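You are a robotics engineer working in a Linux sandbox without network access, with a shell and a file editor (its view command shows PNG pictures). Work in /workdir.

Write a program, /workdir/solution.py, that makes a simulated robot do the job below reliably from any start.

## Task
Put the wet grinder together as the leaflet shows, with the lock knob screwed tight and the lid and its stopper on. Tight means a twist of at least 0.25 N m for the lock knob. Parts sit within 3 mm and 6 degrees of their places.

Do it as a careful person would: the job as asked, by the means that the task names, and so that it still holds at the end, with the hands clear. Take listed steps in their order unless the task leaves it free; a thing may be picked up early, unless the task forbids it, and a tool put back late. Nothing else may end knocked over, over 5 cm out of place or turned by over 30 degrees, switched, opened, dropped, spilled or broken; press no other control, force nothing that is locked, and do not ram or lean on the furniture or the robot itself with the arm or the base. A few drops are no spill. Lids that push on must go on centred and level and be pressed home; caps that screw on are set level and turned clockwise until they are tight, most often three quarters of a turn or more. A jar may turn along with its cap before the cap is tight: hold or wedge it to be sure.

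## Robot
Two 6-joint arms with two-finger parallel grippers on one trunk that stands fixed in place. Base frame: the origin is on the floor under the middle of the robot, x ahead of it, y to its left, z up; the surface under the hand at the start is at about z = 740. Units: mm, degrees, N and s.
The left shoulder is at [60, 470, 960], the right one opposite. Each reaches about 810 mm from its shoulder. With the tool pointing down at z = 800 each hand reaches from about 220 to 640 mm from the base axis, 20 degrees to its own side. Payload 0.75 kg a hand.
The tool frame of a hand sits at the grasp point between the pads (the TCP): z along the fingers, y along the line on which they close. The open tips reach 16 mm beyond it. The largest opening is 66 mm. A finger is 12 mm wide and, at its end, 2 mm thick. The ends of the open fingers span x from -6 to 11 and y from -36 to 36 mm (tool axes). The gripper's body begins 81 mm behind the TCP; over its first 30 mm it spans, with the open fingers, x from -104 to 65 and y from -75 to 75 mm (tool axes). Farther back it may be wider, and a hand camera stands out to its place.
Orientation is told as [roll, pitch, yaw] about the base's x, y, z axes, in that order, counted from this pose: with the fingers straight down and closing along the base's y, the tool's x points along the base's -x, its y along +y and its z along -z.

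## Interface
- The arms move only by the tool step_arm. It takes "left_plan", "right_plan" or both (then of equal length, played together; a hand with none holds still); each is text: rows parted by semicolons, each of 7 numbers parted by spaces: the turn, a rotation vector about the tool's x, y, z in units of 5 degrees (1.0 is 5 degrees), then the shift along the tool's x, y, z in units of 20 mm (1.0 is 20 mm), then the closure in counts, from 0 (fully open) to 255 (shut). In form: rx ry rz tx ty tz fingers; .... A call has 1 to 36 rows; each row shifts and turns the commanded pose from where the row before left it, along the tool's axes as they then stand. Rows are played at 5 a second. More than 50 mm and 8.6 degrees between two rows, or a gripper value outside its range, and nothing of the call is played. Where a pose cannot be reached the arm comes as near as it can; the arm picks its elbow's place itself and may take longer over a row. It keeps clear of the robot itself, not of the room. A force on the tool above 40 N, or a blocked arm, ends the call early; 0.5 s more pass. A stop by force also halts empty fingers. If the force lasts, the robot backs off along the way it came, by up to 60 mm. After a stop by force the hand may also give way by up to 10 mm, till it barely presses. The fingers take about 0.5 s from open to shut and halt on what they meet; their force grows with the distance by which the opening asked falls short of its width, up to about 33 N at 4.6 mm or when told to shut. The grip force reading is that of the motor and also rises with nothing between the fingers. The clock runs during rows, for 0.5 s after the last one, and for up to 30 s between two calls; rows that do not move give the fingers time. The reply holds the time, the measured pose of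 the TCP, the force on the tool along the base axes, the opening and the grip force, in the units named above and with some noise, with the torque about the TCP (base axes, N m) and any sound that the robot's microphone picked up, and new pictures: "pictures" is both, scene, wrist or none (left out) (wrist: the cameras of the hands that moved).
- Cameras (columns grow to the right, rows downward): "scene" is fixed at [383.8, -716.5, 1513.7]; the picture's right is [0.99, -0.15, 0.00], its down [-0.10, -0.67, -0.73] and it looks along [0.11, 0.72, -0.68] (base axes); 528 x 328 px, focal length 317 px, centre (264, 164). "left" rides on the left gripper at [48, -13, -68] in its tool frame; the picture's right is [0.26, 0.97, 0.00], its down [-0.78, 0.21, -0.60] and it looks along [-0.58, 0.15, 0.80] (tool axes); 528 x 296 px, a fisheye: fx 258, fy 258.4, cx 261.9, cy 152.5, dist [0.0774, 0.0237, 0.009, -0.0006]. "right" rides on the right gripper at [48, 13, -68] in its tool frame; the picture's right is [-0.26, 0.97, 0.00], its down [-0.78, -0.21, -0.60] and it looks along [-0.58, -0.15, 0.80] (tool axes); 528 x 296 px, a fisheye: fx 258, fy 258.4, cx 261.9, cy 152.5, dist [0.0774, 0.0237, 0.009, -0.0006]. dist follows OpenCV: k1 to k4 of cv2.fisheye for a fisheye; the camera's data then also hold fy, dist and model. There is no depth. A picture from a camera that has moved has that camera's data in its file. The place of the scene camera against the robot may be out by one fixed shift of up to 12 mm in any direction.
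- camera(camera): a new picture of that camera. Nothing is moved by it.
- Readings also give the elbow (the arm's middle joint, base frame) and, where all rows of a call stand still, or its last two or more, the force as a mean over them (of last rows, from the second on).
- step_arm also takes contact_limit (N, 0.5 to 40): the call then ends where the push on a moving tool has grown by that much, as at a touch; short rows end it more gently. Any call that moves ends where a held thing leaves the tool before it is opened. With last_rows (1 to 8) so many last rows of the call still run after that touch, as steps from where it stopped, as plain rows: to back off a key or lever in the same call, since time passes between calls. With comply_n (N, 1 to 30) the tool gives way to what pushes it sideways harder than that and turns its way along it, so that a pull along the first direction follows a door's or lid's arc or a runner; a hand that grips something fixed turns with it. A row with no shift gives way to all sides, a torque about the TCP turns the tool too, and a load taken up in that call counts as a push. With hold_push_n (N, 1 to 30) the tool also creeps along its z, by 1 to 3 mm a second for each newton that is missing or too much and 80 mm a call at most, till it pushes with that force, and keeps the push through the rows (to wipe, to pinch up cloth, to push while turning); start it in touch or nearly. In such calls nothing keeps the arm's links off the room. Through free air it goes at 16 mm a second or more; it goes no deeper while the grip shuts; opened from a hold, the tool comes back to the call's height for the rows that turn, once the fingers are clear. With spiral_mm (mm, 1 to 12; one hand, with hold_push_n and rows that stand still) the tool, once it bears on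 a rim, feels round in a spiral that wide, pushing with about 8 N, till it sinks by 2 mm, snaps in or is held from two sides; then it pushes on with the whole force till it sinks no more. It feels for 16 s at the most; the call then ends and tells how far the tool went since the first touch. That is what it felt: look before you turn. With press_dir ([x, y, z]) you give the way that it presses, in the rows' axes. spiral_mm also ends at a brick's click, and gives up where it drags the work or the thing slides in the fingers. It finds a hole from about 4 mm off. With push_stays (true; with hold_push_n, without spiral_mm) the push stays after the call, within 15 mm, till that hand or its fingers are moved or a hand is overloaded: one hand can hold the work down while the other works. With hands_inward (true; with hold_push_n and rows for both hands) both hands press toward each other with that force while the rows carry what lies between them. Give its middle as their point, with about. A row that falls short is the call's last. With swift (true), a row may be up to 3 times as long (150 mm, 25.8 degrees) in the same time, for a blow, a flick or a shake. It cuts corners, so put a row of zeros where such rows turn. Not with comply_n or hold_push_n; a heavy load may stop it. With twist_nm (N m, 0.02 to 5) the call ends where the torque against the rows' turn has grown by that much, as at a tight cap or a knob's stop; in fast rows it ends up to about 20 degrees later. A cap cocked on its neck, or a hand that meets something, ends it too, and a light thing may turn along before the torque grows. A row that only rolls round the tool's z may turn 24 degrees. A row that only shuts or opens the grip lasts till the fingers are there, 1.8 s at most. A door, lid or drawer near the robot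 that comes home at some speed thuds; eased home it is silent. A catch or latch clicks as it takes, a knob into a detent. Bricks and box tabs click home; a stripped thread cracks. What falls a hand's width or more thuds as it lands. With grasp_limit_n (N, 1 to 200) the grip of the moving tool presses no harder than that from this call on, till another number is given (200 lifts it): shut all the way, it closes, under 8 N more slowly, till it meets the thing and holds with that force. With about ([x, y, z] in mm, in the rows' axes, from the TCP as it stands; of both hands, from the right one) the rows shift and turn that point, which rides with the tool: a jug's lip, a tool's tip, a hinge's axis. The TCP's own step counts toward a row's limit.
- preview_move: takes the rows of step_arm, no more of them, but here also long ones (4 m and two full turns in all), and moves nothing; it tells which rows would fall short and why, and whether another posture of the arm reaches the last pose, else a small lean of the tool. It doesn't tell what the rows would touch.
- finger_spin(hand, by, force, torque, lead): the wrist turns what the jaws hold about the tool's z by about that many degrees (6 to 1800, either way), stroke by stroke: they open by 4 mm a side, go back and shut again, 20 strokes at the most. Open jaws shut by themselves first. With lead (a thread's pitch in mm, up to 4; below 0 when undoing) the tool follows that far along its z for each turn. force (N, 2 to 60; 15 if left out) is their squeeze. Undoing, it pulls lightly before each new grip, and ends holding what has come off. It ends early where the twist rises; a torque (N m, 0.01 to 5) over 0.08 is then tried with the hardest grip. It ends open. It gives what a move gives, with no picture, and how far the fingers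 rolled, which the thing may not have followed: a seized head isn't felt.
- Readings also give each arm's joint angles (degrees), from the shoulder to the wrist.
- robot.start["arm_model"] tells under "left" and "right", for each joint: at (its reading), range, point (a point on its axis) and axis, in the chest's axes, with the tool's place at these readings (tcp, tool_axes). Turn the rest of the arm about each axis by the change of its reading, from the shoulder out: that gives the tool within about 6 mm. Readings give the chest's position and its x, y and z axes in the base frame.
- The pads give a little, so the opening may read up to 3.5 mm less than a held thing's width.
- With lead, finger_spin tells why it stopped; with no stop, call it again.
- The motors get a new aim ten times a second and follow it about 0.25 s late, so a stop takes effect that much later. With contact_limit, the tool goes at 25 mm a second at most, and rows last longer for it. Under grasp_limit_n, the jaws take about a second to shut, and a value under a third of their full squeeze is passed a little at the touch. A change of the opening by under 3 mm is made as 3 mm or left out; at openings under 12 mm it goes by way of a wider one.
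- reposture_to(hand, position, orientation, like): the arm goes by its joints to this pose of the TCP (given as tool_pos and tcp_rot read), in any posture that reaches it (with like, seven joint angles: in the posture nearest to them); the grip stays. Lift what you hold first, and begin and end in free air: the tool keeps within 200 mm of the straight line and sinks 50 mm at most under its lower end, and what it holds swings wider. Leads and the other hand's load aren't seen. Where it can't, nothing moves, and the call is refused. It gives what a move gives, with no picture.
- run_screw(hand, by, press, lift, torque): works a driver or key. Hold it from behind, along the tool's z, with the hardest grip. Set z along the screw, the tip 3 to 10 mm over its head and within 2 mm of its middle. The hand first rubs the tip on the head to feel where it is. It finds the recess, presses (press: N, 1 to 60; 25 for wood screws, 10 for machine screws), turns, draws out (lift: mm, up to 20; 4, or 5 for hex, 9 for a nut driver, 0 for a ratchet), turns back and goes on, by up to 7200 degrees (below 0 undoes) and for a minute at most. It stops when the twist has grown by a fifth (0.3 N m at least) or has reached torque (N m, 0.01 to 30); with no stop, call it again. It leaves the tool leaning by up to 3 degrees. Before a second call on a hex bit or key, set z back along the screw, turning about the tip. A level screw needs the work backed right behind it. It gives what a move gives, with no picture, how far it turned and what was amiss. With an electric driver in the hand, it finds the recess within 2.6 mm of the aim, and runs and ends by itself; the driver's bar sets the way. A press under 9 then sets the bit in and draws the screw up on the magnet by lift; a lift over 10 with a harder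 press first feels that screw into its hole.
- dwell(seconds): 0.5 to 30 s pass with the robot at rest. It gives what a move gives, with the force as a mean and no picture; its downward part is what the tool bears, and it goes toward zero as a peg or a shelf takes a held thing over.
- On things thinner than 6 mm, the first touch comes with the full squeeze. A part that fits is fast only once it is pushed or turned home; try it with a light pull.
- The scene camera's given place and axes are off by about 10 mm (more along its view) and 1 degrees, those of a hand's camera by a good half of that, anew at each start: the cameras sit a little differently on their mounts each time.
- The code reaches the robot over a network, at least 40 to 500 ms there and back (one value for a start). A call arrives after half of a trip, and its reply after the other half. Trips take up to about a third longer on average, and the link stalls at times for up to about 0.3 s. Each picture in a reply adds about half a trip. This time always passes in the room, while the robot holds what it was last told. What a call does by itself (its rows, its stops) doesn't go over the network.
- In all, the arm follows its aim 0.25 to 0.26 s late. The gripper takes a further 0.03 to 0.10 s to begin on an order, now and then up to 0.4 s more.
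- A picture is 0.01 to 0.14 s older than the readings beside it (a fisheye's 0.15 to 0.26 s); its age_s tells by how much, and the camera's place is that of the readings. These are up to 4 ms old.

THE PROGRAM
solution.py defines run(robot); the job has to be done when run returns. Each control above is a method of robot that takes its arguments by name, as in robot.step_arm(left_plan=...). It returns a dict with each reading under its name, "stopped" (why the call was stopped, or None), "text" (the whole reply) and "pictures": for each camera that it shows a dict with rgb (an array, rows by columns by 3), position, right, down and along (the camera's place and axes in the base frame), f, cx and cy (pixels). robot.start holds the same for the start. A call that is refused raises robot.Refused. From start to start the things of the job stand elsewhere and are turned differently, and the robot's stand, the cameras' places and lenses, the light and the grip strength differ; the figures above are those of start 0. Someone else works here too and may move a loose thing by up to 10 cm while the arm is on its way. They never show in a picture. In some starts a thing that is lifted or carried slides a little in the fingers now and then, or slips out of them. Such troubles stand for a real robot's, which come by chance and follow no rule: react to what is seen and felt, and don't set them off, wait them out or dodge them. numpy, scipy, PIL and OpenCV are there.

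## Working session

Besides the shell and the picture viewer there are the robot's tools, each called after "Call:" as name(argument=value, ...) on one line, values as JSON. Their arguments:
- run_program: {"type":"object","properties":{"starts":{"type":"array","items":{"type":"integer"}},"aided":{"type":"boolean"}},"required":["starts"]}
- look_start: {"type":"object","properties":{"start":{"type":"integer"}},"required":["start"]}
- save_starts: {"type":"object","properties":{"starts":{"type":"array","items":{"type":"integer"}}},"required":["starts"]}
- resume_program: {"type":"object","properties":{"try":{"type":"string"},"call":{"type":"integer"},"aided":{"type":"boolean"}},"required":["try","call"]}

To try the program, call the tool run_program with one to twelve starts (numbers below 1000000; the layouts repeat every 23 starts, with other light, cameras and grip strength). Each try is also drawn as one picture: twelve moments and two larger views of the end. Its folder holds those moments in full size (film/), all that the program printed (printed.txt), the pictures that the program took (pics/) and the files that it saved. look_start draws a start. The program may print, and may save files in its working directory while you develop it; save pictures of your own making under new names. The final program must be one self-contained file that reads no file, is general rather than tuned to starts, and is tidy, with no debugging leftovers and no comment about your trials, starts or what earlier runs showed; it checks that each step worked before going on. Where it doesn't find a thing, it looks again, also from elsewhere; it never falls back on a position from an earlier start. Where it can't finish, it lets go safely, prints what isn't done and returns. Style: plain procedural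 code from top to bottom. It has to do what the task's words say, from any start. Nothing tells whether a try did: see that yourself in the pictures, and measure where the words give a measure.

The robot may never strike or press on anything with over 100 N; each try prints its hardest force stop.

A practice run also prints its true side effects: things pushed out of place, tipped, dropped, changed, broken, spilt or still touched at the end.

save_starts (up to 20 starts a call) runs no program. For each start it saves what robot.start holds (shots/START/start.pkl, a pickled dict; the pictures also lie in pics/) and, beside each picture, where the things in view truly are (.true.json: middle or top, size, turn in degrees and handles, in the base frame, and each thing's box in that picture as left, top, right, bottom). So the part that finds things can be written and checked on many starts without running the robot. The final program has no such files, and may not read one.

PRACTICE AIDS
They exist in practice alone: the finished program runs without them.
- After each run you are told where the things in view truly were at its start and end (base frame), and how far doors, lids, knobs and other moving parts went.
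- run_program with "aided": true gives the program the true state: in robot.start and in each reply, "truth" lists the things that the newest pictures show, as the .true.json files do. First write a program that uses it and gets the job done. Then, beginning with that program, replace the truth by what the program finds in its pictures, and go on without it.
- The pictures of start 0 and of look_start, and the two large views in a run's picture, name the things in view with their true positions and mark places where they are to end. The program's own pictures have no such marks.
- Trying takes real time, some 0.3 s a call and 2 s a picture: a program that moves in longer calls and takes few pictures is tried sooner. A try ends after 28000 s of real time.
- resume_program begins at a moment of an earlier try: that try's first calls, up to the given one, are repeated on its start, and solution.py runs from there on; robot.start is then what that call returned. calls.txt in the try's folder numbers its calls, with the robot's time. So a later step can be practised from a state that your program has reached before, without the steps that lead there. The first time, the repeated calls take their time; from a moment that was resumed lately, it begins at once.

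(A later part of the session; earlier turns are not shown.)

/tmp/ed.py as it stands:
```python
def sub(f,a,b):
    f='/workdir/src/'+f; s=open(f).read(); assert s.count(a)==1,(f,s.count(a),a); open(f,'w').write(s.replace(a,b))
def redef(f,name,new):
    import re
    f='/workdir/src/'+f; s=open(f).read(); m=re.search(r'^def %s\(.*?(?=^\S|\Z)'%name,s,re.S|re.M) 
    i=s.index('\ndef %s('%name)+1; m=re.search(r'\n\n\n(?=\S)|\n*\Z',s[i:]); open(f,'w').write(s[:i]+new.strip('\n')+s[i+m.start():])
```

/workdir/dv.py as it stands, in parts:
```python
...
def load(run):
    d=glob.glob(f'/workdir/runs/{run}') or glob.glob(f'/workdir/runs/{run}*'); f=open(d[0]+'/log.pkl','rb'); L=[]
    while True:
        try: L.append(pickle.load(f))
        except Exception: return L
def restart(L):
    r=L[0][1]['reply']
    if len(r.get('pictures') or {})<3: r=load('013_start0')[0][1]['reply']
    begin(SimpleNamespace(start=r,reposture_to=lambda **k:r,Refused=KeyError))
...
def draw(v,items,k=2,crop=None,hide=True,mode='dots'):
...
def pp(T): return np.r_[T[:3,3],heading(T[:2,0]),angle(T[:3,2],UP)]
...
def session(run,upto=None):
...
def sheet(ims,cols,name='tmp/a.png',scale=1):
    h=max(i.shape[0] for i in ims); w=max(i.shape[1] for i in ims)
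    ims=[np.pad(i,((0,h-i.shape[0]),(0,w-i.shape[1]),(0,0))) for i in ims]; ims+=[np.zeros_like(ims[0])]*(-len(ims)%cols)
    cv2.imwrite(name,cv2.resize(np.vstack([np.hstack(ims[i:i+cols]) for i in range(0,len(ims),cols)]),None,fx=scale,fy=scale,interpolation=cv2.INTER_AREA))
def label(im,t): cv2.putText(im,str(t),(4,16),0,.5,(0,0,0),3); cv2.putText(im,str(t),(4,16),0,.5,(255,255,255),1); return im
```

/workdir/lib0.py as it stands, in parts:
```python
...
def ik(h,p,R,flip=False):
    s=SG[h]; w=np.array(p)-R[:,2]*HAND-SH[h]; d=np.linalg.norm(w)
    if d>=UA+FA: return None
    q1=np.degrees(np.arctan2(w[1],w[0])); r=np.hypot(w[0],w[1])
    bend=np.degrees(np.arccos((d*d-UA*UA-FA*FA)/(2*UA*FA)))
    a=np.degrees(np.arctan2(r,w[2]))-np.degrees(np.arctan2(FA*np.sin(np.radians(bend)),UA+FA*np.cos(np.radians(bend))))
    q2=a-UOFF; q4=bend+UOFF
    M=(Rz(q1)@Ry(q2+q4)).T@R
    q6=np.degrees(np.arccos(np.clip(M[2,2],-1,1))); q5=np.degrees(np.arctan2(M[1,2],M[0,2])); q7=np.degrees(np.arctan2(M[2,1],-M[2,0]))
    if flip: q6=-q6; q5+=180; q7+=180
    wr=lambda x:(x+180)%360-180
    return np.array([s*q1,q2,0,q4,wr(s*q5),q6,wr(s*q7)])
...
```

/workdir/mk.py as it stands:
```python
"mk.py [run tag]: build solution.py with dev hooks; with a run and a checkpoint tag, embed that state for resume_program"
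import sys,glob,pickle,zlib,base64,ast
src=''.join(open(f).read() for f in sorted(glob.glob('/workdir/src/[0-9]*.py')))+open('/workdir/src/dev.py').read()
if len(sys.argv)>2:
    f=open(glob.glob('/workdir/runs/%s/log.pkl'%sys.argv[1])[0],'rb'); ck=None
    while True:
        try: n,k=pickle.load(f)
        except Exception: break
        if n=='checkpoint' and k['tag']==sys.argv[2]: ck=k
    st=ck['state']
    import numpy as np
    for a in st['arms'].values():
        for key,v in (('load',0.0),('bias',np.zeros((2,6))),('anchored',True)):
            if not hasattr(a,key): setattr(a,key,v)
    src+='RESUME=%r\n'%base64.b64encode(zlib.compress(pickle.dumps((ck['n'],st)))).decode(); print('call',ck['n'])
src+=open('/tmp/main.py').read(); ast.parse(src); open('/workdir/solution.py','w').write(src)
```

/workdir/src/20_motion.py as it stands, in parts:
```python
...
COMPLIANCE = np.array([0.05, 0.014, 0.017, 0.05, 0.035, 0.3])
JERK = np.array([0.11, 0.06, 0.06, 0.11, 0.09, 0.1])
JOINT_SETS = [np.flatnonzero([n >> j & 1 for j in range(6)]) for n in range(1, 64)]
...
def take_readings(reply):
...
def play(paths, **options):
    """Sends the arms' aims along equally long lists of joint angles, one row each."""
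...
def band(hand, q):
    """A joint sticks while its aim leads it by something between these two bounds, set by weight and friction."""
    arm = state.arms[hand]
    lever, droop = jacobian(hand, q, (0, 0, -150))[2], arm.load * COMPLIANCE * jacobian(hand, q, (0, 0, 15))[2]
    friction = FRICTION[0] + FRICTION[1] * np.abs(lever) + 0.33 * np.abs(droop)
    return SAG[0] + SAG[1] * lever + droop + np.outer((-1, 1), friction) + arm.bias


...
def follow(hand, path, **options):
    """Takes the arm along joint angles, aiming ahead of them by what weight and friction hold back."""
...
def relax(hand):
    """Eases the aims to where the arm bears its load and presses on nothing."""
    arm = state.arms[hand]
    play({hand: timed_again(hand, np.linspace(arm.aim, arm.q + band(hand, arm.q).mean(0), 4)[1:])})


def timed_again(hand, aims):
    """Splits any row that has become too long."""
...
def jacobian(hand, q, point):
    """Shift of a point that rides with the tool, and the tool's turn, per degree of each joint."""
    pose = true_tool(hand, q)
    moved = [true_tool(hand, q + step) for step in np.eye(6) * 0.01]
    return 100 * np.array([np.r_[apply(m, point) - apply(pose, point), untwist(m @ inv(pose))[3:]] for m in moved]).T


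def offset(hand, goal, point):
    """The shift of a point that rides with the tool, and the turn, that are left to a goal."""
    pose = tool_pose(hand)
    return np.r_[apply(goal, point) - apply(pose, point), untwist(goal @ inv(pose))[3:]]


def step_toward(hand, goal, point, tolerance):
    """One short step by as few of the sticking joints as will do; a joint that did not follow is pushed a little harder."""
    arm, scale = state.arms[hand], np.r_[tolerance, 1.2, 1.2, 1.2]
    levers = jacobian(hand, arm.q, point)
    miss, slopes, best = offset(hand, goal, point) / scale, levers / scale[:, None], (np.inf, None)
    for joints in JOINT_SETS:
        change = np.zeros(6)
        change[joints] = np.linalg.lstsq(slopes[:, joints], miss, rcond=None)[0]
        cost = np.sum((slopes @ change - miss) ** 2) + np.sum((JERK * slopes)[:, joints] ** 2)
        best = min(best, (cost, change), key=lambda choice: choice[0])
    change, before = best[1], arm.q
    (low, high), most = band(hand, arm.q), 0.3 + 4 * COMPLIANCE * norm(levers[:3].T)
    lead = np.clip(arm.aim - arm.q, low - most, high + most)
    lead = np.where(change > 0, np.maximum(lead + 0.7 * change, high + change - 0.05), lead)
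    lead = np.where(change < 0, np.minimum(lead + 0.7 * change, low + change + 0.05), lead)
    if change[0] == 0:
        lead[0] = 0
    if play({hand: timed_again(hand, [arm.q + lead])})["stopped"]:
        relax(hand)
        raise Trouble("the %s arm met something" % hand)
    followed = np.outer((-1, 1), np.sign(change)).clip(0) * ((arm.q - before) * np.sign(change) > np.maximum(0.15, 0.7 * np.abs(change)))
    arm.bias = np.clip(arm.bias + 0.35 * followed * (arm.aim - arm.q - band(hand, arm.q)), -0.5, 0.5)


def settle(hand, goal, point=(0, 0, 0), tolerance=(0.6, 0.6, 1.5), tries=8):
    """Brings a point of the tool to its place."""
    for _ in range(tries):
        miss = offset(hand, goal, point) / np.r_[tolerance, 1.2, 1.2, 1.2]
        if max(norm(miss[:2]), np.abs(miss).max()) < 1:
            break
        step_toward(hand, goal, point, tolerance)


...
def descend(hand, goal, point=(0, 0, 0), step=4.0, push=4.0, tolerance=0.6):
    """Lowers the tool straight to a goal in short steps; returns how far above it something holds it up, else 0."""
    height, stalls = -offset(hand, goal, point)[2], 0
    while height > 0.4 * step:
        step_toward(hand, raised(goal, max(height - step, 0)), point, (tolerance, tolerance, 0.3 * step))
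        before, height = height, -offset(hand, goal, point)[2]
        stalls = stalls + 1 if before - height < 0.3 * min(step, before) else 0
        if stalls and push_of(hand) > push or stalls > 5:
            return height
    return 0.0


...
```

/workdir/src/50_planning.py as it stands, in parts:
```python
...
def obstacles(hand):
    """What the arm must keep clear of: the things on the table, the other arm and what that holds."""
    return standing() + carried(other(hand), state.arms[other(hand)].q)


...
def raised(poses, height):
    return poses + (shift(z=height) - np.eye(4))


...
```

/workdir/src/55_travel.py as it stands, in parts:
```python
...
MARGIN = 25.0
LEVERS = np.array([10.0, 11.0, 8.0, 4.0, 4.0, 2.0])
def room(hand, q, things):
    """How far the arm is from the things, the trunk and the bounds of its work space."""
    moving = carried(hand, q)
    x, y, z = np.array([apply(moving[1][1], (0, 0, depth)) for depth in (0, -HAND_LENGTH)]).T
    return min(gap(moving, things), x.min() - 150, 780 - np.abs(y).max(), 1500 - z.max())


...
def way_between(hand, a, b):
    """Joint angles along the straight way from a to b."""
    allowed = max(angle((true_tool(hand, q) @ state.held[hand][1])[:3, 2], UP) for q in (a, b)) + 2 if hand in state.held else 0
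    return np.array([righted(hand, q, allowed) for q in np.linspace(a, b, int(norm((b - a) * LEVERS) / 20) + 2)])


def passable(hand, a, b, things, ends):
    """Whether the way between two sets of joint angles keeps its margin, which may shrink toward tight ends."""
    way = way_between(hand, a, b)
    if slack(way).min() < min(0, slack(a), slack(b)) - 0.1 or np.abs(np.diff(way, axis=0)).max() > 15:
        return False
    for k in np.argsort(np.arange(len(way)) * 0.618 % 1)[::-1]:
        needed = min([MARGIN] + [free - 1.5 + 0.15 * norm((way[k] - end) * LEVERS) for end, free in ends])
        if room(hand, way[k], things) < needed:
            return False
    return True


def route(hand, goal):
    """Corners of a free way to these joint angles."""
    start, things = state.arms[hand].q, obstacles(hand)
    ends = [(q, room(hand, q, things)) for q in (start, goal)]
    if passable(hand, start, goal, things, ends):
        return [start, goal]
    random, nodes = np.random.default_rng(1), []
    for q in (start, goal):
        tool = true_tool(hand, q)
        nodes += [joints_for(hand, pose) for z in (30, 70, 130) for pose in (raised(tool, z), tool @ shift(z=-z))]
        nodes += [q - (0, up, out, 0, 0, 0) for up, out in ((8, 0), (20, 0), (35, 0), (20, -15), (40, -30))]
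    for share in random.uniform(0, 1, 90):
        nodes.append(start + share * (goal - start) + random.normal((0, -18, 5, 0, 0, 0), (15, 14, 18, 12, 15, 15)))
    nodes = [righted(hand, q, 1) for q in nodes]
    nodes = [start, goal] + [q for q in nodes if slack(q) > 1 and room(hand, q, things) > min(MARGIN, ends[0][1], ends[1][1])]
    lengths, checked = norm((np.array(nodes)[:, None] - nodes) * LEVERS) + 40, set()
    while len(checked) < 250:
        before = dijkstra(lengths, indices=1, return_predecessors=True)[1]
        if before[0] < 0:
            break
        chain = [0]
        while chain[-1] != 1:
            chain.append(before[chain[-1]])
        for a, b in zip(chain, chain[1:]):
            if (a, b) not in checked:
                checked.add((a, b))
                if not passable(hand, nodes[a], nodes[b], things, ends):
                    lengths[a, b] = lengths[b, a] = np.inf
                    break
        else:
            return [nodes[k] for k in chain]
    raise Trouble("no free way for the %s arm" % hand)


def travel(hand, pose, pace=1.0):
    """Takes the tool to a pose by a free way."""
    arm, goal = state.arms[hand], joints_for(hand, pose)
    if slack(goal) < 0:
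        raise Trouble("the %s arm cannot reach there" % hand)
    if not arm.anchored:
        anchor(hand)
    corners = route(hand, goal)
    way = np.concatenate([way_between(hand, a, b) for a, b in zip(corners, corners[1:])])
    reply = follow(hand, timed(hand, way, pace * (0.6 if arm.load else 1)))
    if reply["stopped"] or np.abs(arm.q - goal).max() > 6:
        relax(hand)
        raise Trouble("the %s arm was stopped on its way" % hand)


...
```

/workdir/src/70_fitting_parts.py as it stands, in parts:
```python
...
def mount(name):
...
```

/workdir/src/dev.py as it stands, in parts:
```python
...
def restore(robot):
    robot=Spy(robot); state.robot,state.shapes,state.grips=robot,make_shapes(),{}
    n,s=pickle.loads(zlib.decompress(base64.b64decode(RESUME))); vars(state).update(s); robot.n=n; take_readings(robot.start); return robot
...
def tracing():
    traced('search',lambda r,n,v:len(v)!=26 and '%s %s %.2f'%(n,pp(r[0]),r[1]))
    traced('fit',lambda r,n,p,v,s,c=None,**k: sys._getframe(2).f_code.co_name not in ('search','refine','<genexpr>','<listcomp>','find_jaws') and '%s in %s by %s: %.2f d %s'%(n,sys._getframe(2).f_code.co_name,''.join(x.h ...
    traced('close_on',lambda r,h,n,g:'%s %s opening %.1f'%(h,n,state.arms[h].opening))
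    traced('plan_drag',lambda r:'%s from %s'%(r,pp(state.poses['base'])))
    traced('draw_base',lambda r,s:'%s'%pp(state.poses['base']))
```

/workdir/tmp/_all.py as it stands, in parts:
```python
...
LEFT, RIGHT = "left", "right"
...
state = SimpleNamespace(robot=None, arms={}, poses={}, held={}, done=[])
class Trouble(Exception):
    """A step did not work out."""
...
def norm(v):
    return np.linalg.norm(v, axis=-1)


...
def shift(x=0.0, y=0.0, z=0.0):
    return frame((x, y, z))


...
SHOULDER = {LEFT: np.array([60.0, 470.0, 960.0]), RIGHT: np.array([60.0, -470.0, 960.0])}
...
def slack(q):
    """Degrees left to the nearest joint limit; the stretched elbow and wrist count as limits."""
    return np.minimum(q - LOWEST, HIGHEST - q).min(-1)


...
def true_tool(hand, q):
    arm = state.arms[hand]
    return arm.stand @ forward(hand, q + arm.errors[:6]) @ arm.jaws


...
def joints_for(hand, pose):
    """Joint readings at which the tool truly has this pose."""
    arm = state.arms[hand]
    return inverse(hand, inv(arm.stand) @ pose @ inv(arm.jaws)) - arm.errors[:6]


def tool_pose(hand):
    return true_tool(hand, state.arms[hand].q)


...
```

```bash
cd /workdir && cat > /tmp/lg.py <<'E'
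exec(open('/workdir/dv.py').read())
run,h,a,b=sys.argv[1],sys.argv[2],int(sys.argv[3]),int(sys.argv[4])
L,V=session(run,'none'); prev=None
for n,k in L:
    if 'left_tool_pos' in k['reply']:
        take_readings(k['reply']); A=state.arms[h]
        if a<=k.get('n',0)<=b and (h+'_plan' in k['args'] or k['args'].get('hand')==h):
            print(k['n'],n if n!='step_arm' else 'r%d'%(k['args'][h+'_plan'].count(';')+1),tool_pose(h)[:3,3].round(1),'dA',((k['aims'][h]-prev[1]) if prev else A.q).round(1),'dq',((A.q-prev[0]) if prev else A.q).round(1),'lag',(k['aims'][h]-A.q).round(1),'Fz %.0f'%A.force[2],'STOP' if k['reply']['stopped'] else '')
            prev=A.q.copy(),k['aims'][h]
E
OMP_NUM_THREADS=1 python3 /tmp/lg.py 016_start0 left 91 125 | sed 's/  */ /g; s/\[ /[/g; s/-0\. /0 /g; s/ 0\. / 0 /g'
cat >> dv.py <<'E'
def at(run,tag):
    "restore the state of a checkpoint offline"
    L=load(run); restart(L)
    for n,k in L:
        if n=='checkpoint' and k['tag']==tag: vars(state).update(k['state'])
    return L
E
cat > /tmp/t7.py <<'E'
exec(open('/workdir/dv.py').read())
at('016_start0','drum on')
q=state.arms[LEFT].q; print(q,tool_pose(LEFT)[:3,3],tool_pose(RIGHT)[:3,3]); things=obstacles(LEFT)
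for z in (0,10,20,30,50,70,130):
    for nm,T in (('up',raised(tool_pose(LEFT),z)),('back',tool_pose(LEFT)@shift(z=-z))):
        qq=joints_for(LEFT,T); print(nm,z,'%.1f'%room(LEFT,qq,things),'slack %.0f'%slack(qq),end=' | ')
    print()
E
OMP_NUM_THREADS=1 python3 /tmp/t7.py
```

```text
91 r21 [436.4 142.3 1098.5] dA [42.6 15.1 65.1 -3. 78.1 10.7] dq [42.6 15.1 65.1 -3. 78.1 10.7] lag [0. -1.5 -2.9 0 -0.7 0 ] Fz -20 
93 r1 [436.1 142.6 1095.2] dA [0. -2.4 2.1 -0.6 0 0. ] dq [0.1 0.2 0.2 -0.2 0.1 0.1] lag [0 -4.1 -1. -0.4 -0.9 -0.1] Fz -8 
94 r1 [436.1 144.8 1088.5] dA [0. 2.8 0.3 0 0. -0.7] dq [-0.1 -0.1 1.3 -0.3 -0.5 -0.3] lag [0.1 -1.3 -2. -0.1 -0.3 -0.4] Fz -10 
95 r2 [436.1 144.8 1088. ] dA [0. 0 0. 0 0. 0.] dq [0. 0.1 0 -0.1 0.1 -0.1] lag [0. -1.3 -2. 0 -0.4 -0.4] Fz -10 
96 r1 [436.2 142.4 1084. ] dA [0 0 1.2 0.2 -1.5 0.8] dq [0. 0.1 0.6 0.4 -0.9 0.1] lag [0 -1.5 -1.5 -0.2 -1. 0.3] Fz -10 
97 r1 [438.1 141.8 1073.5] dA [0. -3.2 1.9 -0.3 -1.7 0.2] dq [0 0.1 1.9 -0.3 -2.1 0.3] lag [0. -4.7 -1.5 -0.2 -0.7 0.2] Fz -8 
98 r2 [438.1 141.9 1073.6] dA [0. 0 0. 0 0. 0.] dq [0 0 0 0 0. -0.] lag [0. -4.7 -1.5 -0.2 -0.7 0.2] Fz -9 
99 r1 [437.8 141.8 1073.8] dA [0 -0.2 0.2 0.4 0 -0.6] dq [0 0 0 0.1 0 0 ] lag [0. -4.9 -1.4 0 -0.7 -0.3] Fz -10 
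100 r1 [436.9 141.2 1072.9] dA [0 0 0.2 0.1 0 0. ] dq [0. 0 0.2 0.2 -0.1 -0.3] lag [0 -4.9 -1.4 -0.1 -0.6 -0.1] Fz -9 
101 r1 [436.8 141.3 1072.7] dA [0. 0 0.1 0 0. -0.6] dq [0 0 0.1 0 -0.1 -0.3] lag [0. -4.9 -1.4 -0.1 -0.5 -0.3] Fz -9 
102 r1 [436.5 141.5 1071.8] dA [0 0 0.1 0 0. -0.1] dq [0 0 0.2 0 -0.1 0 ] lag [0. -4.9 -1.5 -0.1 -0.5 -0.4] Fz -8 
103 r1 [436.4 141.6 1071.9] dA [0 0 0 0. 0 -0.1] dq [0. 0 0 0 0 -0.2] lag [0 -4.9 -1.5 0 -0.5 -0.4] Fz -9 
104 r1 [436.8 140.5 1076.9] dA [0. 0 -1.7 0 0. 0 ] dq [0. -0.1 -0.8 0.1 0.3 -0.3] lag [0 -4.9 -2.4 -0.2 -0.8 -0.1] Fz -18 
105 r1 [437.7 141. 1076.6] dA [0. 0.1 1.3 -0.3 0 1.2] dq [0. 0 0.2 -0.3 -0.3 0.9] lag [0 -4.7 -1.3 -0.2 -0.5 0.3] Fz -9 
106 r1 [436.6 142.6 1072.3] dA [0. -0.1 0.4 0 0. 0.4] dq [-0.1 -0.1 0.8 0 -0.1 0.3] lag [0.1 -4.8 -1.7 -0.2 -0.4 0.5] Fz -9 
107 r1 [436.6 142.8 1068.6] dA [-0.1 3.5 0 0. 0 0.6] dq [0. 0.3 0.1 0 0.2 1. ] lag [0 -1.6 -1.8 -0.1 -0.6 0.1] Fz -14 
108 r1 [438.3 141.1 1057.6] dA [0. -3.6 2.8 0 -3. 0 ] dq [0 0.1 2. 0.1 -2.4 -0.1] lag [0. -5.3 -1. -0.2 -1.1 0.3] Fz -9 
109 r1 [437.9 140.5 1042.4] dA [0 -0.4 2.6 0 -2.4 -1. ] dq [0. -0.1 3. 0.1 -3. -0.8] lag [0 -5.6 -1.4 -0.3 -0.6 0 ] Fz -11 
110 r1 [437.6 141.3 1028.4] dA [0. 0 2.8 -0.1 -2.7 0.4] dq [0. 0 2.7 -0.2 -2.5 0.3] lag [0 -5.6 -1.4 -0.2 -0.7 0.2] Fz -11 
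111 r1 [437.8 141.7 1028.1] dA [0. 0.4 0.1 0 0. 0.3] dq [0 0 0.1 -0.1 0 0.3] lag [0. -5.2 -1.3 -0.1 -0.7 0.2] Fz -13 
112 r1 [437.1 141.2 1027.6] dA [0 0 0.1 0.2 0 -0.6] dq [0 -0.1 0.2 0.3 -0.2 -0.4] lag [0. -5.2 -1.4 -0.3 -0.5 0 ] Fz -12 
113 r1 [436.8 141.6 1026.7] dA [0 -0.1 0.1 0 0. -0.6] dq [0. 0 0.2 0 0 -0.3] lag [0 -5.3 -1.5 -0.2 -0.5 -0.3] Fz -14 
114 r1 [436.8 141.7 1026.8] dA [0. 0 0 0. 0 0.] dq [0 0 0 0. 0 -0.] lag [0. -5.3 -1.5 -0.3 -0.5 -0.3] Fz -14 
115 r1 [436.5 142. 1026.8] dA [0 0 0 0. 0 0.6] dq [0. 0 0 0 0.1 0.4] lag [0 -5.3 -1.6 -0.2 -0.6 -0.1] Fz -14 
116 r1 [438. 141.3 1029.7] dA [0. 0.1 -1.5 0 0. -0.2] dq [0. 0 -0.4 -0.2 0 -0.1] lag [0 -5.2 -2.6 -0.1 -0.6 -0.2] Fz -21 
117 r1 [437.5 141.3 1030.9] dA [0. 0 1.4 0 0. 1.2] dq [0. 0 -0.2 0.1 0.3 0.6] lag [0 -5.2 -1. -0.1 -0.9 0.3] Fz -13 
118 r1 [436.8 141.6 1029.9] dA [0. 0.1 0.1 0 0. -0.7] dq [0 0 0.2 0.1 0 -0.2] lag [0. -5.1 -1. -0.3 -0.9 -0.1] Fz -14 
119 r1 [437.1 142.4 1025.6] dA [0 3.7 0 0. 0 -0.6] dq [0 0.3 0.3 -0.2 -0.2 -0.1] lag [0. -1.6 -1.4 -0.1 -0.7 -0.6] Fz -11 
120 r1 [436.4 142.5 1011.4] dA [0 -3.5 2.8 0 -3.2 0.9] dq [0. 0.1 2.6 0 -2.7 0.1] lag [0 -5.2 -1.1 -0.1 -1.2 0.2] Fz -13 
121 r1 [436. 142.3 1000.3] dA [0. -0.1 2.1 0 -2.5 0 ] dq [0 -0.1 2.4 0 -2.8 0.1] lag [0. -5.2 -1.4 -0.1 -0.9 0.1] Fz -14 
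122 r1 [436.2 142.7 992.1] dA [0 0.2 1.7 -0.3 -2.1 0.2] dq [0 0 1.6 -0.2 -1.9 0.1] lag [0. -5.1 -1.2 -0.2 -1.1 0.2] Fz -14 
123 r1 [436.2 143.2 988.2] dA [0 0.4 0.8 0 -1. 0.2] dq [0 0 0.9 -0.1 -1. 0 ] lag [0. -4.7 -1.3 -0.1 -1.1 0.3] Fz -14 
124 r1 [436.2 143.5 984. ] dA [0 0 0.9 0 -1.1 0.3] dq [0 -0.1 1. 0 -1.2 0.7] lag [0. -4.6 -1.5 -0.1 -1. 0 ] Fz -13 
125 r1 [435.3 143. 979.4] dA [0 0 0.9 0.1 -1.2 -0.5] dq [0.1 -0.1 1.1 0 -1.3 0 ] lag [-0.1 -4.5 -1.6 0 -0.9 -0.5] Fz -13 
[42.4  14.8  86.3  -3.27 57.38 11.7 ] [434.87 144.3  989.48] [ 355.46  -32.07 1044.28]
up 0 17.9 slack 47 | back 0 17.9 slack 47 | 
up 10 20.0 slack 49 | back 10 20.0 slack 49 | 
up 20 20.5 slack 51 | back 20 20.0 slack 50 | 
up 30 20.5 slack 53 | back 30 21.0 slack 52 | 
up 50 25.1 slack 56 | back 50 27.1 slack 55 | 
up 70 30.0 slack 53 | back 70 30.0 slack 55 | 
up 130 30.0 slack 40 | back 130 30.0 slack 46 | 
```

```bash
cd /workdir && cat > /tmp/t8.py <<'E'
exec(open('/workdir/dv.py').read())
for run,a,b in (('016_start0',89,122),('014_start0',88,93),('015_start0',115,150)):
    L=load(run); restart(L); o=[]
    for n,k in L[1:]:
        r=k['reply']
        if 'left_tool_pos' not in r: continue
        take_readings(r); A=state.arms[LEFT]
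        if a<=k['n']<=b and 'left_plan' in k['args']:
            J=jacobian(LEFT,A.q,(0,0,0)); tau=J[:3].T@A.force+np.radians(J[3:]).T@A.torque*1000
            o.append(((k['aims'][LEFT]-A.q)[1].round(1),int(tau[1]),J[2,1].round(1)))
    print(run,' '.join('%.1f:%d(%.1f)'%x for x in sorted(set(o))[::2]))
for s in range(23):
    try:
        P=pickle.load(open('tmp/poses_%d.pkl'%s,'rb')); P=P if isinstance(P,dict) else P[0]
        P=P.get('poses',P); print(s,[int(norm((P[n][:3,3]-SHOULDER[LEFT])[:2])) for n in ('drum','lid','base')],end='; ')
    except Exception as e: print(s,'-',end='; ')
E
OMP_NUM_THREADS=1 python3 /tmp/t8.py; grep -n "range\|torque\|effort" runs/014_start0/calls.txt | head -3
```

```text
016_start0 -5.6:138(-8.8) -5.3:127(-8.9) -5.3:149(-8.8) -5.2:138(-8.8) -5.2:144(-8.8) -5.2:148(-8.8) -5.1:141(-8.8) -4.9:127(-8.8) -4.9:132(-8.8) -4.9:181(-8.8) -4.7:122(-8.8) -4.7:133(-8.8) -2.4:125(-5.8) -1.6:96(-8.8) -1.5:86(-8.8) -1.3:87(-8.8)
014_start0 -4.6:111(-8.9) -2.6:123(-5.9) -1.4:158(-8.8)
015_start0 -2.7:113(-6.0) -2.7:114(-5.9) -2.7:121(-6.0) -2.6:111(-6.0) -2.6:113(-5.9) -2.6:115(-6.0) -2.6:116(-6.0) -2.6:117(-5.9) -2.5:112(-5.8) -2.4:109(-5.9) -2.3:108(-5.8) -2.1:92(-5.8) -1.9:93(-5.8) -1.8:99(-5.8) -1.5:84(-5.8) -1.2:68(-5.8) -0.8:60(-5.8)
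0 [328, 580, 579]; 1 [337, 578, 592]; 2 [257, 540, 551]; 3 [328, 591, 563]; 4 [311, 591, 587]; 5 [331, 624, 582]; 6 [273, 566, 555]; 7 [350, 582, 573]; 8 [328, 589, 587]; 9 [315, 585, 562]; 10 [332, 629, 563]; 11 [334, 596, 591]; 12 [320, 612, 590]; 13 [329, 635, 609]; 14 [327, 574, 539]; 15 [315, 590, 569]; 16 [312, 584, 640]; 17 [331, 570, 576]; 18 [331, 583, 668]; 19 [323, 589, 567]; 20 [319, 586, 605]; 21 [319, 551, 541]; 22 -; 
```

```bash
cd /workdir && cat > /tmp/e1.py <<'E'
exec(open('/tmp/ed.py').read())
F='20_motion.py'
sub(F,'''JERK = np''','''LIFTING_LIMIT = 100.0
JERK = np''')
redef(F,'step_toward','''
def can_lift(hand, q):
    """Whether the shoulder is strong enough to raise the load at this reach."""
    return -state.arms[hand].load * jacobian(hand, q, (0, 0, 0))[2, 1] < LIFTING_LIMIT


def joint_step(slopes, miss, ready, lifting):
    """The joint changes that best make up a miss, given that joints jerk and that those which turn back may not follow."""
    sizes, best = norm(slopes.T), (np.inf, np.zeros(6))
    for joints in JOINT_SETS:
        change, part, doubt = np.zeros(6), slopes[:, joints], 0.12 * sizes
        for _ in range(2):
            change[joints] = np.linalg.solve(part.T @ part + np.diag(doubt[joints] ** 2), part.T @ miss)
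            doubt = np.where(change * ready > 0, 0.12, 0.5) * sizes
        cost = np.sum((slopes @ change - miss) ** 2) + np.sum((doubt * change) ** 2) + np.sum((JERK * sizes)[joints] ** 2)
        if cost < best[0] and (lifting or change[1] >= 0):
            best = cost, change
    return best[1]


def step_toward(hand, goal, point, tolerance):
    """One short step toward a goal; a joint that did not follow last time is pushed a little harder."""
    arm, scale = state.arms[hand], np.r_[tolerance, 1.5, 1.5, 1.2]
    before, levers, (low, high) = arm.q, jacobian(hand, arm.q, point), band(hand, arm.q)
    most = 0.3 + 4 * COMPLIANCE * norm(levers[:3].T)
    lead = np.clip(arm.aim - arm.q, low - most, high + most)
    change = joint_step(levers / scale[:, None], offset(hand, goal, point) / scale, 2 * lead - low - high, can_lift(hand, arm.q))
    lead = np.where(change > 0, np.maximum(lead + 0.7 * change, high + change - 0.05), lead)
    lead = np.where(change < 0, np.minimum(lead + 0.7 * change, low + change + 0.05), lead)
    if change[0] == 0:
        lead[0] = 0
    if play({hand: timed_again(hand, [arm.q + lead])})["stopped"]:
        relax(hand)
        raise Trouble("the %s arm met something" % hand)
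    followed = np.array([change < 0, change > 0]) * ((arm.q - before) * np.sign(change) > np.maximum(0.15, 0.7 * np.abs(change)))
    arm.bias = np.clip(arm.bias + 0.35 * followed * (arm.aim - arm.q - band(hand, arm.q)), -0.5, 0.5)
''')
sub(F,'''        miss = offset(hand, goal, point) / np.r_[tolerance, 1.2, 1.2, 1.2]''','''        miss = offset(hand, goal, point) / np.r_[tolerance, 2.2, 2.2, 1.5]''')
F='55_travel.py'
redef(F,'passable','''
def passable(hand, a, b, things, ends, widening):
    """Whether the way between two sets of joint angles keeps its margin, which may shrink toward tight ends."""
    way = way_between(hand, a, b)
    if slack(way).min() < min(0, slack(a), slack(b)) - 0.1 or np.abs(np.diff(way, axis=0)).max() > 15:
        return False
    if not all(can_lift(hand, q) for q in way[np.maximum.accumulate(way[:, 1]) - way[:, 1] > 1.5] if state.arms[hand].load):
        return False
    for k in np.argsort(np.arange(len(way)) * 0.618 % 1)[::-1]:
        needed = min([MARGIN] + [free - 1.5 + widening * norm((way[k] - end) * LEVERS) for end, free in ends])
        if room(hand, way[k], things) < needed:
            return False
    return True
''')
sub(F,'def route(hand, goal):\n    """Corners of a free way to these joint angles."""','def route(hand, goal, widening):\n    """Corners of a free way to these joint angles, or None."""')
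sub(F,'if passable(hand, start, goal, things, ends):','if passable(hand, start, goal, things, ends, widening):')
sub(F,'if not passable(hand, nodes[a], nodes[b], things, ends):','if not passable(hand, nodes[a], nodes[b], things, ends, widening):')
sub(F,'''    raise Trouble("no free way for the %s arm" % hand)
''','''    return None
''')
sub(F,'while len(checked) < 250:','while len(checked) < 150:')
sub(F,'''    corners = route(hand, goal)
''','''    corners = route(hand, goal, 0.08) or route(hand, goal, 0.01)
    if not corners:
        raise Trouble("no free way for the %s arm" % hand)
''')
E
python3 /tmp/e1.py; cat > /tmp/main.py <<'E'
def run(robot):
    restore(robot); tracing()
    for name in ('holder','roller 1','roller 2'):
        mount(name)
E
python3 mk.py 016_start0 'drum on'
```

```text
call 142
```

Call:
resume_program(try="016_start0", call=142)

```text
start 0: the program crashed; ended at 466 s after 190 calls; force stops 0; side effects: none; picture: runs/017_start0/film.png
truly, at the start (base frame, mm): grinder base middle [500.0, 86.0, 875.0], turned -76.0 degrees; grinder drum middle [390.0, 421.0, 795.0], turned 86.0 degrees; roller holder middle [680.0, -166.0, 771.0], turned 92.0 degrees; stone roller middle [419.0, -137.0, 782.0], turned -90.0 degrees; batter wiper middle [390.0, -368.0, 785.0], turned -90.0 degrees; stone roller middle [419.0, -242.0, 782.0], turned -90.0 degrees; batter wiper middle [450.0, -368.0, 785.0], turned -90.0 degrees; pressure plate middle [576.0, -198.0, 756.0], turned 180.0 degrees; buffer ring middle [736.0, -302.0, 746.0], turned -155.0 degrees; grinder lid middle [645.0, 496.0, 792.0], turned 73.0 degrees; lid stopper middle [508.0, -305.0, 763.0], turned 90.0 degrees; lock knob middle [643.0, -360.0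, 752.0], turned 77.0 degrees; draining board middle [490.0, -260.0, 751.0], turned -90.0 degrees
truly, at the end (base frame, mm): grinder base middle [437.0, 142.0, 875.0], turned -94.0 degrees; grinder drum middle [440.0, 143.0, 926.0], turned 39.0 degrees; roller holder middle [439.0, 141.0, 938.0], turned 86.0 degrees; stone roller middle [419.0, -137.0, 782.0], turned -90.0 degrees; batter wiper middle [390.0, -368.0, 785.0], turned -90.0 degrees; stone roller middle [319.0, -45.0, 774.0], turned -100.0 degrees; batter wiper middle [450.0, -368.0, 785.0], turned -90.0 degrees; pressure plate middle [576.0, -198.0, 756.0], turned 180.0 degrees; buffer ring middle [736.0, -302.0, 746.0], turned -155.0 degrees; grinder lid middle [645.0, 496.0, 792.0], turned 73.0 degrees; lid stopper middle [508.0, -305.0, 763.0], turned 90.0 degrees; lock knob middle [643.0, -360.0, 752.0], turned 77.0 degrees; draining board middle [490.0, -260.0, 751.0], turned -90.0 degrees
]
   [192] fit post in misplacement by r: 0.68 d [-0.   0.6  0.7 -0.  -0.  -0. ]
   error [ 0.2  -0.34  1.4 ]
== holder lined up: call 192 t 325 cpu 6
   [200] at 102 miss [ 0.6  -0.33  0.29 -2.11 -2.51 -0.37]
   [206] short 0.0 push 2.0 [-0.23  0.02 -0.7  -2.84 -3.27 -0.66]
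   [215] on: short 0.0 push 5.5 [ -0.21   0.17 -63.01  -4.54  -4.87  -0.5 ]
   [223] at 57 miss [-0.48  0.44 -0.03 -3.6  -4.01 -0.47]
   [229] short 0.0 push -4.4 [ 0.22 -0.48  1.33 -3.72 -3.9   0.14]
   [229] on: short 0.0 push -4.4 [  0.22  -0.48 -50.67  -3.72  -3.9    0.14]
   [237] at 45 miss [ 0.02  0.05 -1.18 -3.49 -3.91 -1.13]
   [246] short 3.0 push 4.0 [-0.25  0.49 -3.04 -3.81 -4.1  -0.86]
   [254] at 45 miss [-0.23  0.37 -1.69 -3.37 -3.31 -0.72]
   [259] short 0.0 push 1.0 [ 0.09  1.06  0.73 -3.9  -3.78 -0.67]
   [265] on: short 0.0 push 1.3 [ -0.     1.34 -21.44  -4.58  -3.33  -0.86]
   [273] at 16 miss [ 1.43  1.34 -0.71 -5.8  -1.83 -0.84]
   [283] short 0.0 push 3.6 [ 0.54  1.   -0.76 -7.22 -0.51 -0.86]
   [295] on: short 3.4 push 6.9 [-0.42  0.36  0.59 -2.37 -0.21 -0.29]
   [296] fit holder in measure_grasp by lr: 0.31 d [-1.3 -0.9 -1.3  1.5 -2.9  0.6]
   [300] fit holder in mount by lr: 0.37 d [ 0.  -0.6 -0.8  0.3 -0.4 -0.1]
== holder on: call 300 t 417 cpu 8
   [304] fit roller 1 in confirm by r: 0.63 d [ 0.   0.   0.4 -0.   0.  -0.1]
   [306] fit roller 1 in confirm by r: 0.64 d [-0.1  0.3  0.2  0.1  0.   0.1]
   [313] close_on right roller 1 opening 49.6
   [315] fit roller 1 in measure_grasp by r: 0.55 d [-0.4 -0.   0.3 -0.2  1.2 -0. ]
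   [317] fit roller 1 in measure_grasp by r: 0.54 d [-0.1 -0.   0.1  0.1  0.8  0.1]
== roller 1 relayed: call 328 t 458 cpu 10
   [332] fit roller 1 in confirm by l: 0.17 d [-0.2  1.6 -0.   0.  -0.  -7.9]
Traceback (most recent call last):
  File "solution.py", line 1871, in run
    mount(name)
    ~~~~~^^^^^^
  File "solution.py", line 1822, in mount
    fetch(name)
    ~~~~~^^^^^^
  File "solution.py", line 1815, in fetch
    pick_up(LEFT, name, plan)
    ~~~~~~~^^^^^^^^^^^^^^^^^^
  File "solution.py", line 1622, in pick_up
    confirm(hand, name)
    ~~~~~~~^^^^^^^^^^^^
  File "solution.py", line 1598, in confirm
    raise Trouble("the %s is not where it was" % name)
<run_path>.Trouble: the roller 1 is not where it was
```

```bash
cd /workdir && cat > /tmp/e1.py <<'E'
exec(open('/tmp/ed.py').read())
F='20_motion.py'
redef(F,'joint_step','''
def joint_step(slopes, miss, lifting):
    """The joint changes that best make up a miss, given that every joint that is moved jerks and may fall short."""
    sizes, best = norm(slopes.T), (np.inf, np.zeros(6))
    for joints in JOINT_SETS:
        change, part, doubt = np.zeros(6), slopes[:, joints], 0.1 * sizes
        change[joints] = np.linalg.solve(part.T @ part + np.diag(doubt[joints] ** 2), part.T @ miss)
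        cost = np.sum((slopes @ change - miss) ** 2) + np.sum((doubt * change) ** 2) + np.sum((JERK * sizes)[joints] ** 2)
        if cost < best[0] and (lifting or change[1] >= 0):
            best = cost, change
    return best[1]
''')
sub(F,"np.r_[tolerance, 1.5, 1.5, 1.2]","np.r_[tolerance, 0.8, 0.8, 0.8]")
sub(F,"2 * lead - low - high, can_lift","can_lift")
sub(F,"(tolerance, tolerance, 0.3 * step))","(tolerance, tolerance, 0.5 + 0.2 * step))")
E
python3 /tmp/e1.py; cat > /tmp/vw.py <<'E'
"vw.py RUN n1,n2.. [k]: pictures with the believed poses drawn"
exec(open('/workdir/dv.py').read())
L,V=session(sys.argv[1],'none'); ns=[int(x) for x in sys.argv[2].split(',')]; names=sys.argv[3].split(',') if len(sys.argv)>3 and sys.argv[3] else []; k=float(sys.argv[4]) if len(sys.argv)>4 else 1.5
ims=[]
for v in V:
    if v.n in ns:
        state.poses=dict(v.poses); P=dict(v.poses); P.update({n:true_tool(h,v.hands[h][0])@g for h,(n,g) in v.held.items()})
        ims.append(label(draw(v,[(n,P[n]) for n in names if n in P],k),'%d %s'%(v.n,v.hand)))
        print(v.n,v.hand,{n:pp(P[n]).round(1).tolist() for n in names if n in P})
sheet(ims,2)
E
OMP_NUM_THREADS=1 python3 /tmp/vw.py 017_start0 192,296,317,332 'roller 1' 1.4;  OMP_NUM_THREADS=1 python3 /tmp/lg.py 017_start0 right 317 328 | sed 's/  */ /g; s/\[ /[/g; s/-0\. /0 /g; s/ 0\. / 0 /g'; head -22 runs/017_start0/printed.txt
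```

```text
192 right {'roller 1': [417.0, -247.3, 781.9, 90.3, 0.2]}
192 left {'roller 1': [417.0, -247.3, 781.9, 90.3, 0.2]}
296 right {'roller 1': [417.0, -247.3, 781.9, 90.3, 0.2]}
296 left {'roller 1': [417.0, -247.3, 781.9, 90.3, 0.2]}
317 right {'roller 1': [281.8, -40.7, 824.6, 80.2, 0.2]}
332 left {'roller 1': [281.7, -44.4, 773.8, 80.0, 0.0]}
317 r2 [284.1 -40.9 855. ] dA [62.1 32.2 83. -0.1 64.7 71.6] dq [62.1 32.2 83. -0.1 64.7 71.6] lag [0.2 -1.3 -0.4 -0.3 -0.7 0.6] Fz -4 
318 r3 [285.1 -43.2 818.5] dA [0.3 3.1 3.2 -1. -5.6 0.9] dq [0.1 2.8 2.9 -0.9 -6.1 0.8] lag [0.5 -0.9 -0.1 -0.3 -0.2 0.6] Fz -2 
319 r1 [283. -43.7 815.8] dA [-0.5 0 0.5 0.7 -0.5 -0.9] dq [0 0 0.6 0.5 -0.7 -0.2] lag [0. -0.9 -0.2 -0.2 0 -0.1] Fz -1 
320 r1 [283.1 -44.6 811.5] dA [0 0.5 0 -0.1 -0.2 0 ] dq [0 0.4 0.2 -0.1 -0.4 -0.1] lag [0. -0.8 -0.4 -0.2 0.2 0 ] Fz -2 
321 r1 [282.7 -45. 806.9] dA [0 0.4 0 0. -0.4 0 ] dq [0. 0.6 0 0 -0.2 0 ] lag [0 -1. -0.4 -0.2 0 -0.1] Fz -2 
322 r1 [283. -44.5 805.2] dA [0. 0.5 0 0. -0.5 0 ] dq [0 0.2 0 0 -0.3 0 ] lag [0. -0.8 -0.4 -0.2 -0.2 0 ] Fz 2 
323 r1 [283. -44.5 805.1] dA [0 0.2 0 0. -0.3 0 ] dq [0. 0 0. 0 0 0.] lag [0. -0.5 -0.4 -0.2 -0.5 0 ] Fz 5 
324 r1 [283. -44.5 805.1] dA [0. 0.2 0 0. -0.3 0 ] dq [0. 0 0 -0.1 0 0.1] lag [0 -0.3 -0.4 -0.1 -0.7 -0.1] Fz 8 
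325 r3 [283. -44.5 805.2] dA [0. -0.8 -0.2 0.1 0.8 0.1] dq [0 0 0 0.1 0.1 -0.1] lag [0. -1.1 -0.5 -0.1 0 0.1] Fz -2 
326 r3 [283.5 -44. 804.9] dA [0. 0 0. 0 0. 0.] dq [0 0 0. 0 -0.3 0 ] lag [0.1 -1.1 -0.6 -0.1 0.3 0.1] Fz 0 
327 r5 [283.6 -42.6 853. ] dA [0.1 -5.4 -2.7 0.3 6.9 -0.6] dq [0. -4.3 -2.6 0.3 7. -0.1] lag [0.2 -2.2 -0.7 0 0.2 -0.4] Fz -5 
328 r13 [300.7 -397.5 1080. ] dA [-47.7 -54.2 26. 2.1 25.1 -74.2] dq [-46.8 -55.3 25.4 1.9 25.2 -73.9] lag [-0.8 -1.1 -0.1 0.1 0.1 -0.8] Fz 4 
   [146] fit holder in confirm by r: 0.50 d [-0.  -0.2  0.7  0.1  0.1  0.4]
   [148] fit holder in confirm by r: 0.40 d [0.2 0.1 0.1 0.  0.  0. ]
   [153] close_on right holder opening 27.0
   [155] fit holder in measure_grasp by r: 0.44 d [-1.2  0.1  0.8 -0.3 -0.3 -0.2]
   [157] fit holder in measure_grasp by r: 0.39 d [-0.1 -0.1  0.2  0.2  0.1  0.1]
== holder relayed: call 167 t 290 cpu 3
   [171] fit holder in confirm by l: 0.40 d [-2.   0.3 -0.7 -0.  -0.  -0.2]
   [173] fit holder in confirm by l: 0.36 d [-0.  -0.1 -0.4 -0.  -0.1 -0. ]
   [182] close_on left holder opening 27.3
   [184] fit holder in measure_grasp by l: 0.44 d [-0.6  0.7  0.3 -0.3 -0.  -0.6]
== holder held: call 184 t 312 cpu 4
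   [189] fit holder in measure_grasp by lr: 0.33 d [-0.9  0.5  0.9 -0.5 -0.3 -0.3]
   [189] fit holder in misplacement by l: 0.44 d [-1.1 -0.1  1.  -0.   0.  -0. ]
   [189] fit post in misplacement by l: 0.31 d [-0.3 -3.4 -0.3  0.   0.  -0. ]
   [189] fit holder in misplacement by r: 0.35 d [ 0.1 -0.1  2.4  0.   0.  -0. ]
   [189] fit post in misplacement by r: 0.69 d [-0.1  0.7  0.6 -0.   0.  -0. ]
   error [0.09 3.17 1.01]
   [192] fit holder in measure_grasp by lr: 0.35 d [ 0.2 -0.1 -0.2  0.   0.1  0. ]
   [192] fit holder in misplacement by l: 0.43 d [-1.  -0.2  0.7 -0.   0.  -0. ]
   [192] fit post in misplacement by l: 0.19 d [ 0.5 -0.4  0.1  0.  -0.  -0. ]
   [192] fit holder in misplacement by r: 0.35 d [ 0.2  0.1  2.2 -0.   0.  -0. ]
   [192] fit post in misplacement by r: 0.68 d [-0.   0.6  0.7 -0.  -0.  -0. ]
```

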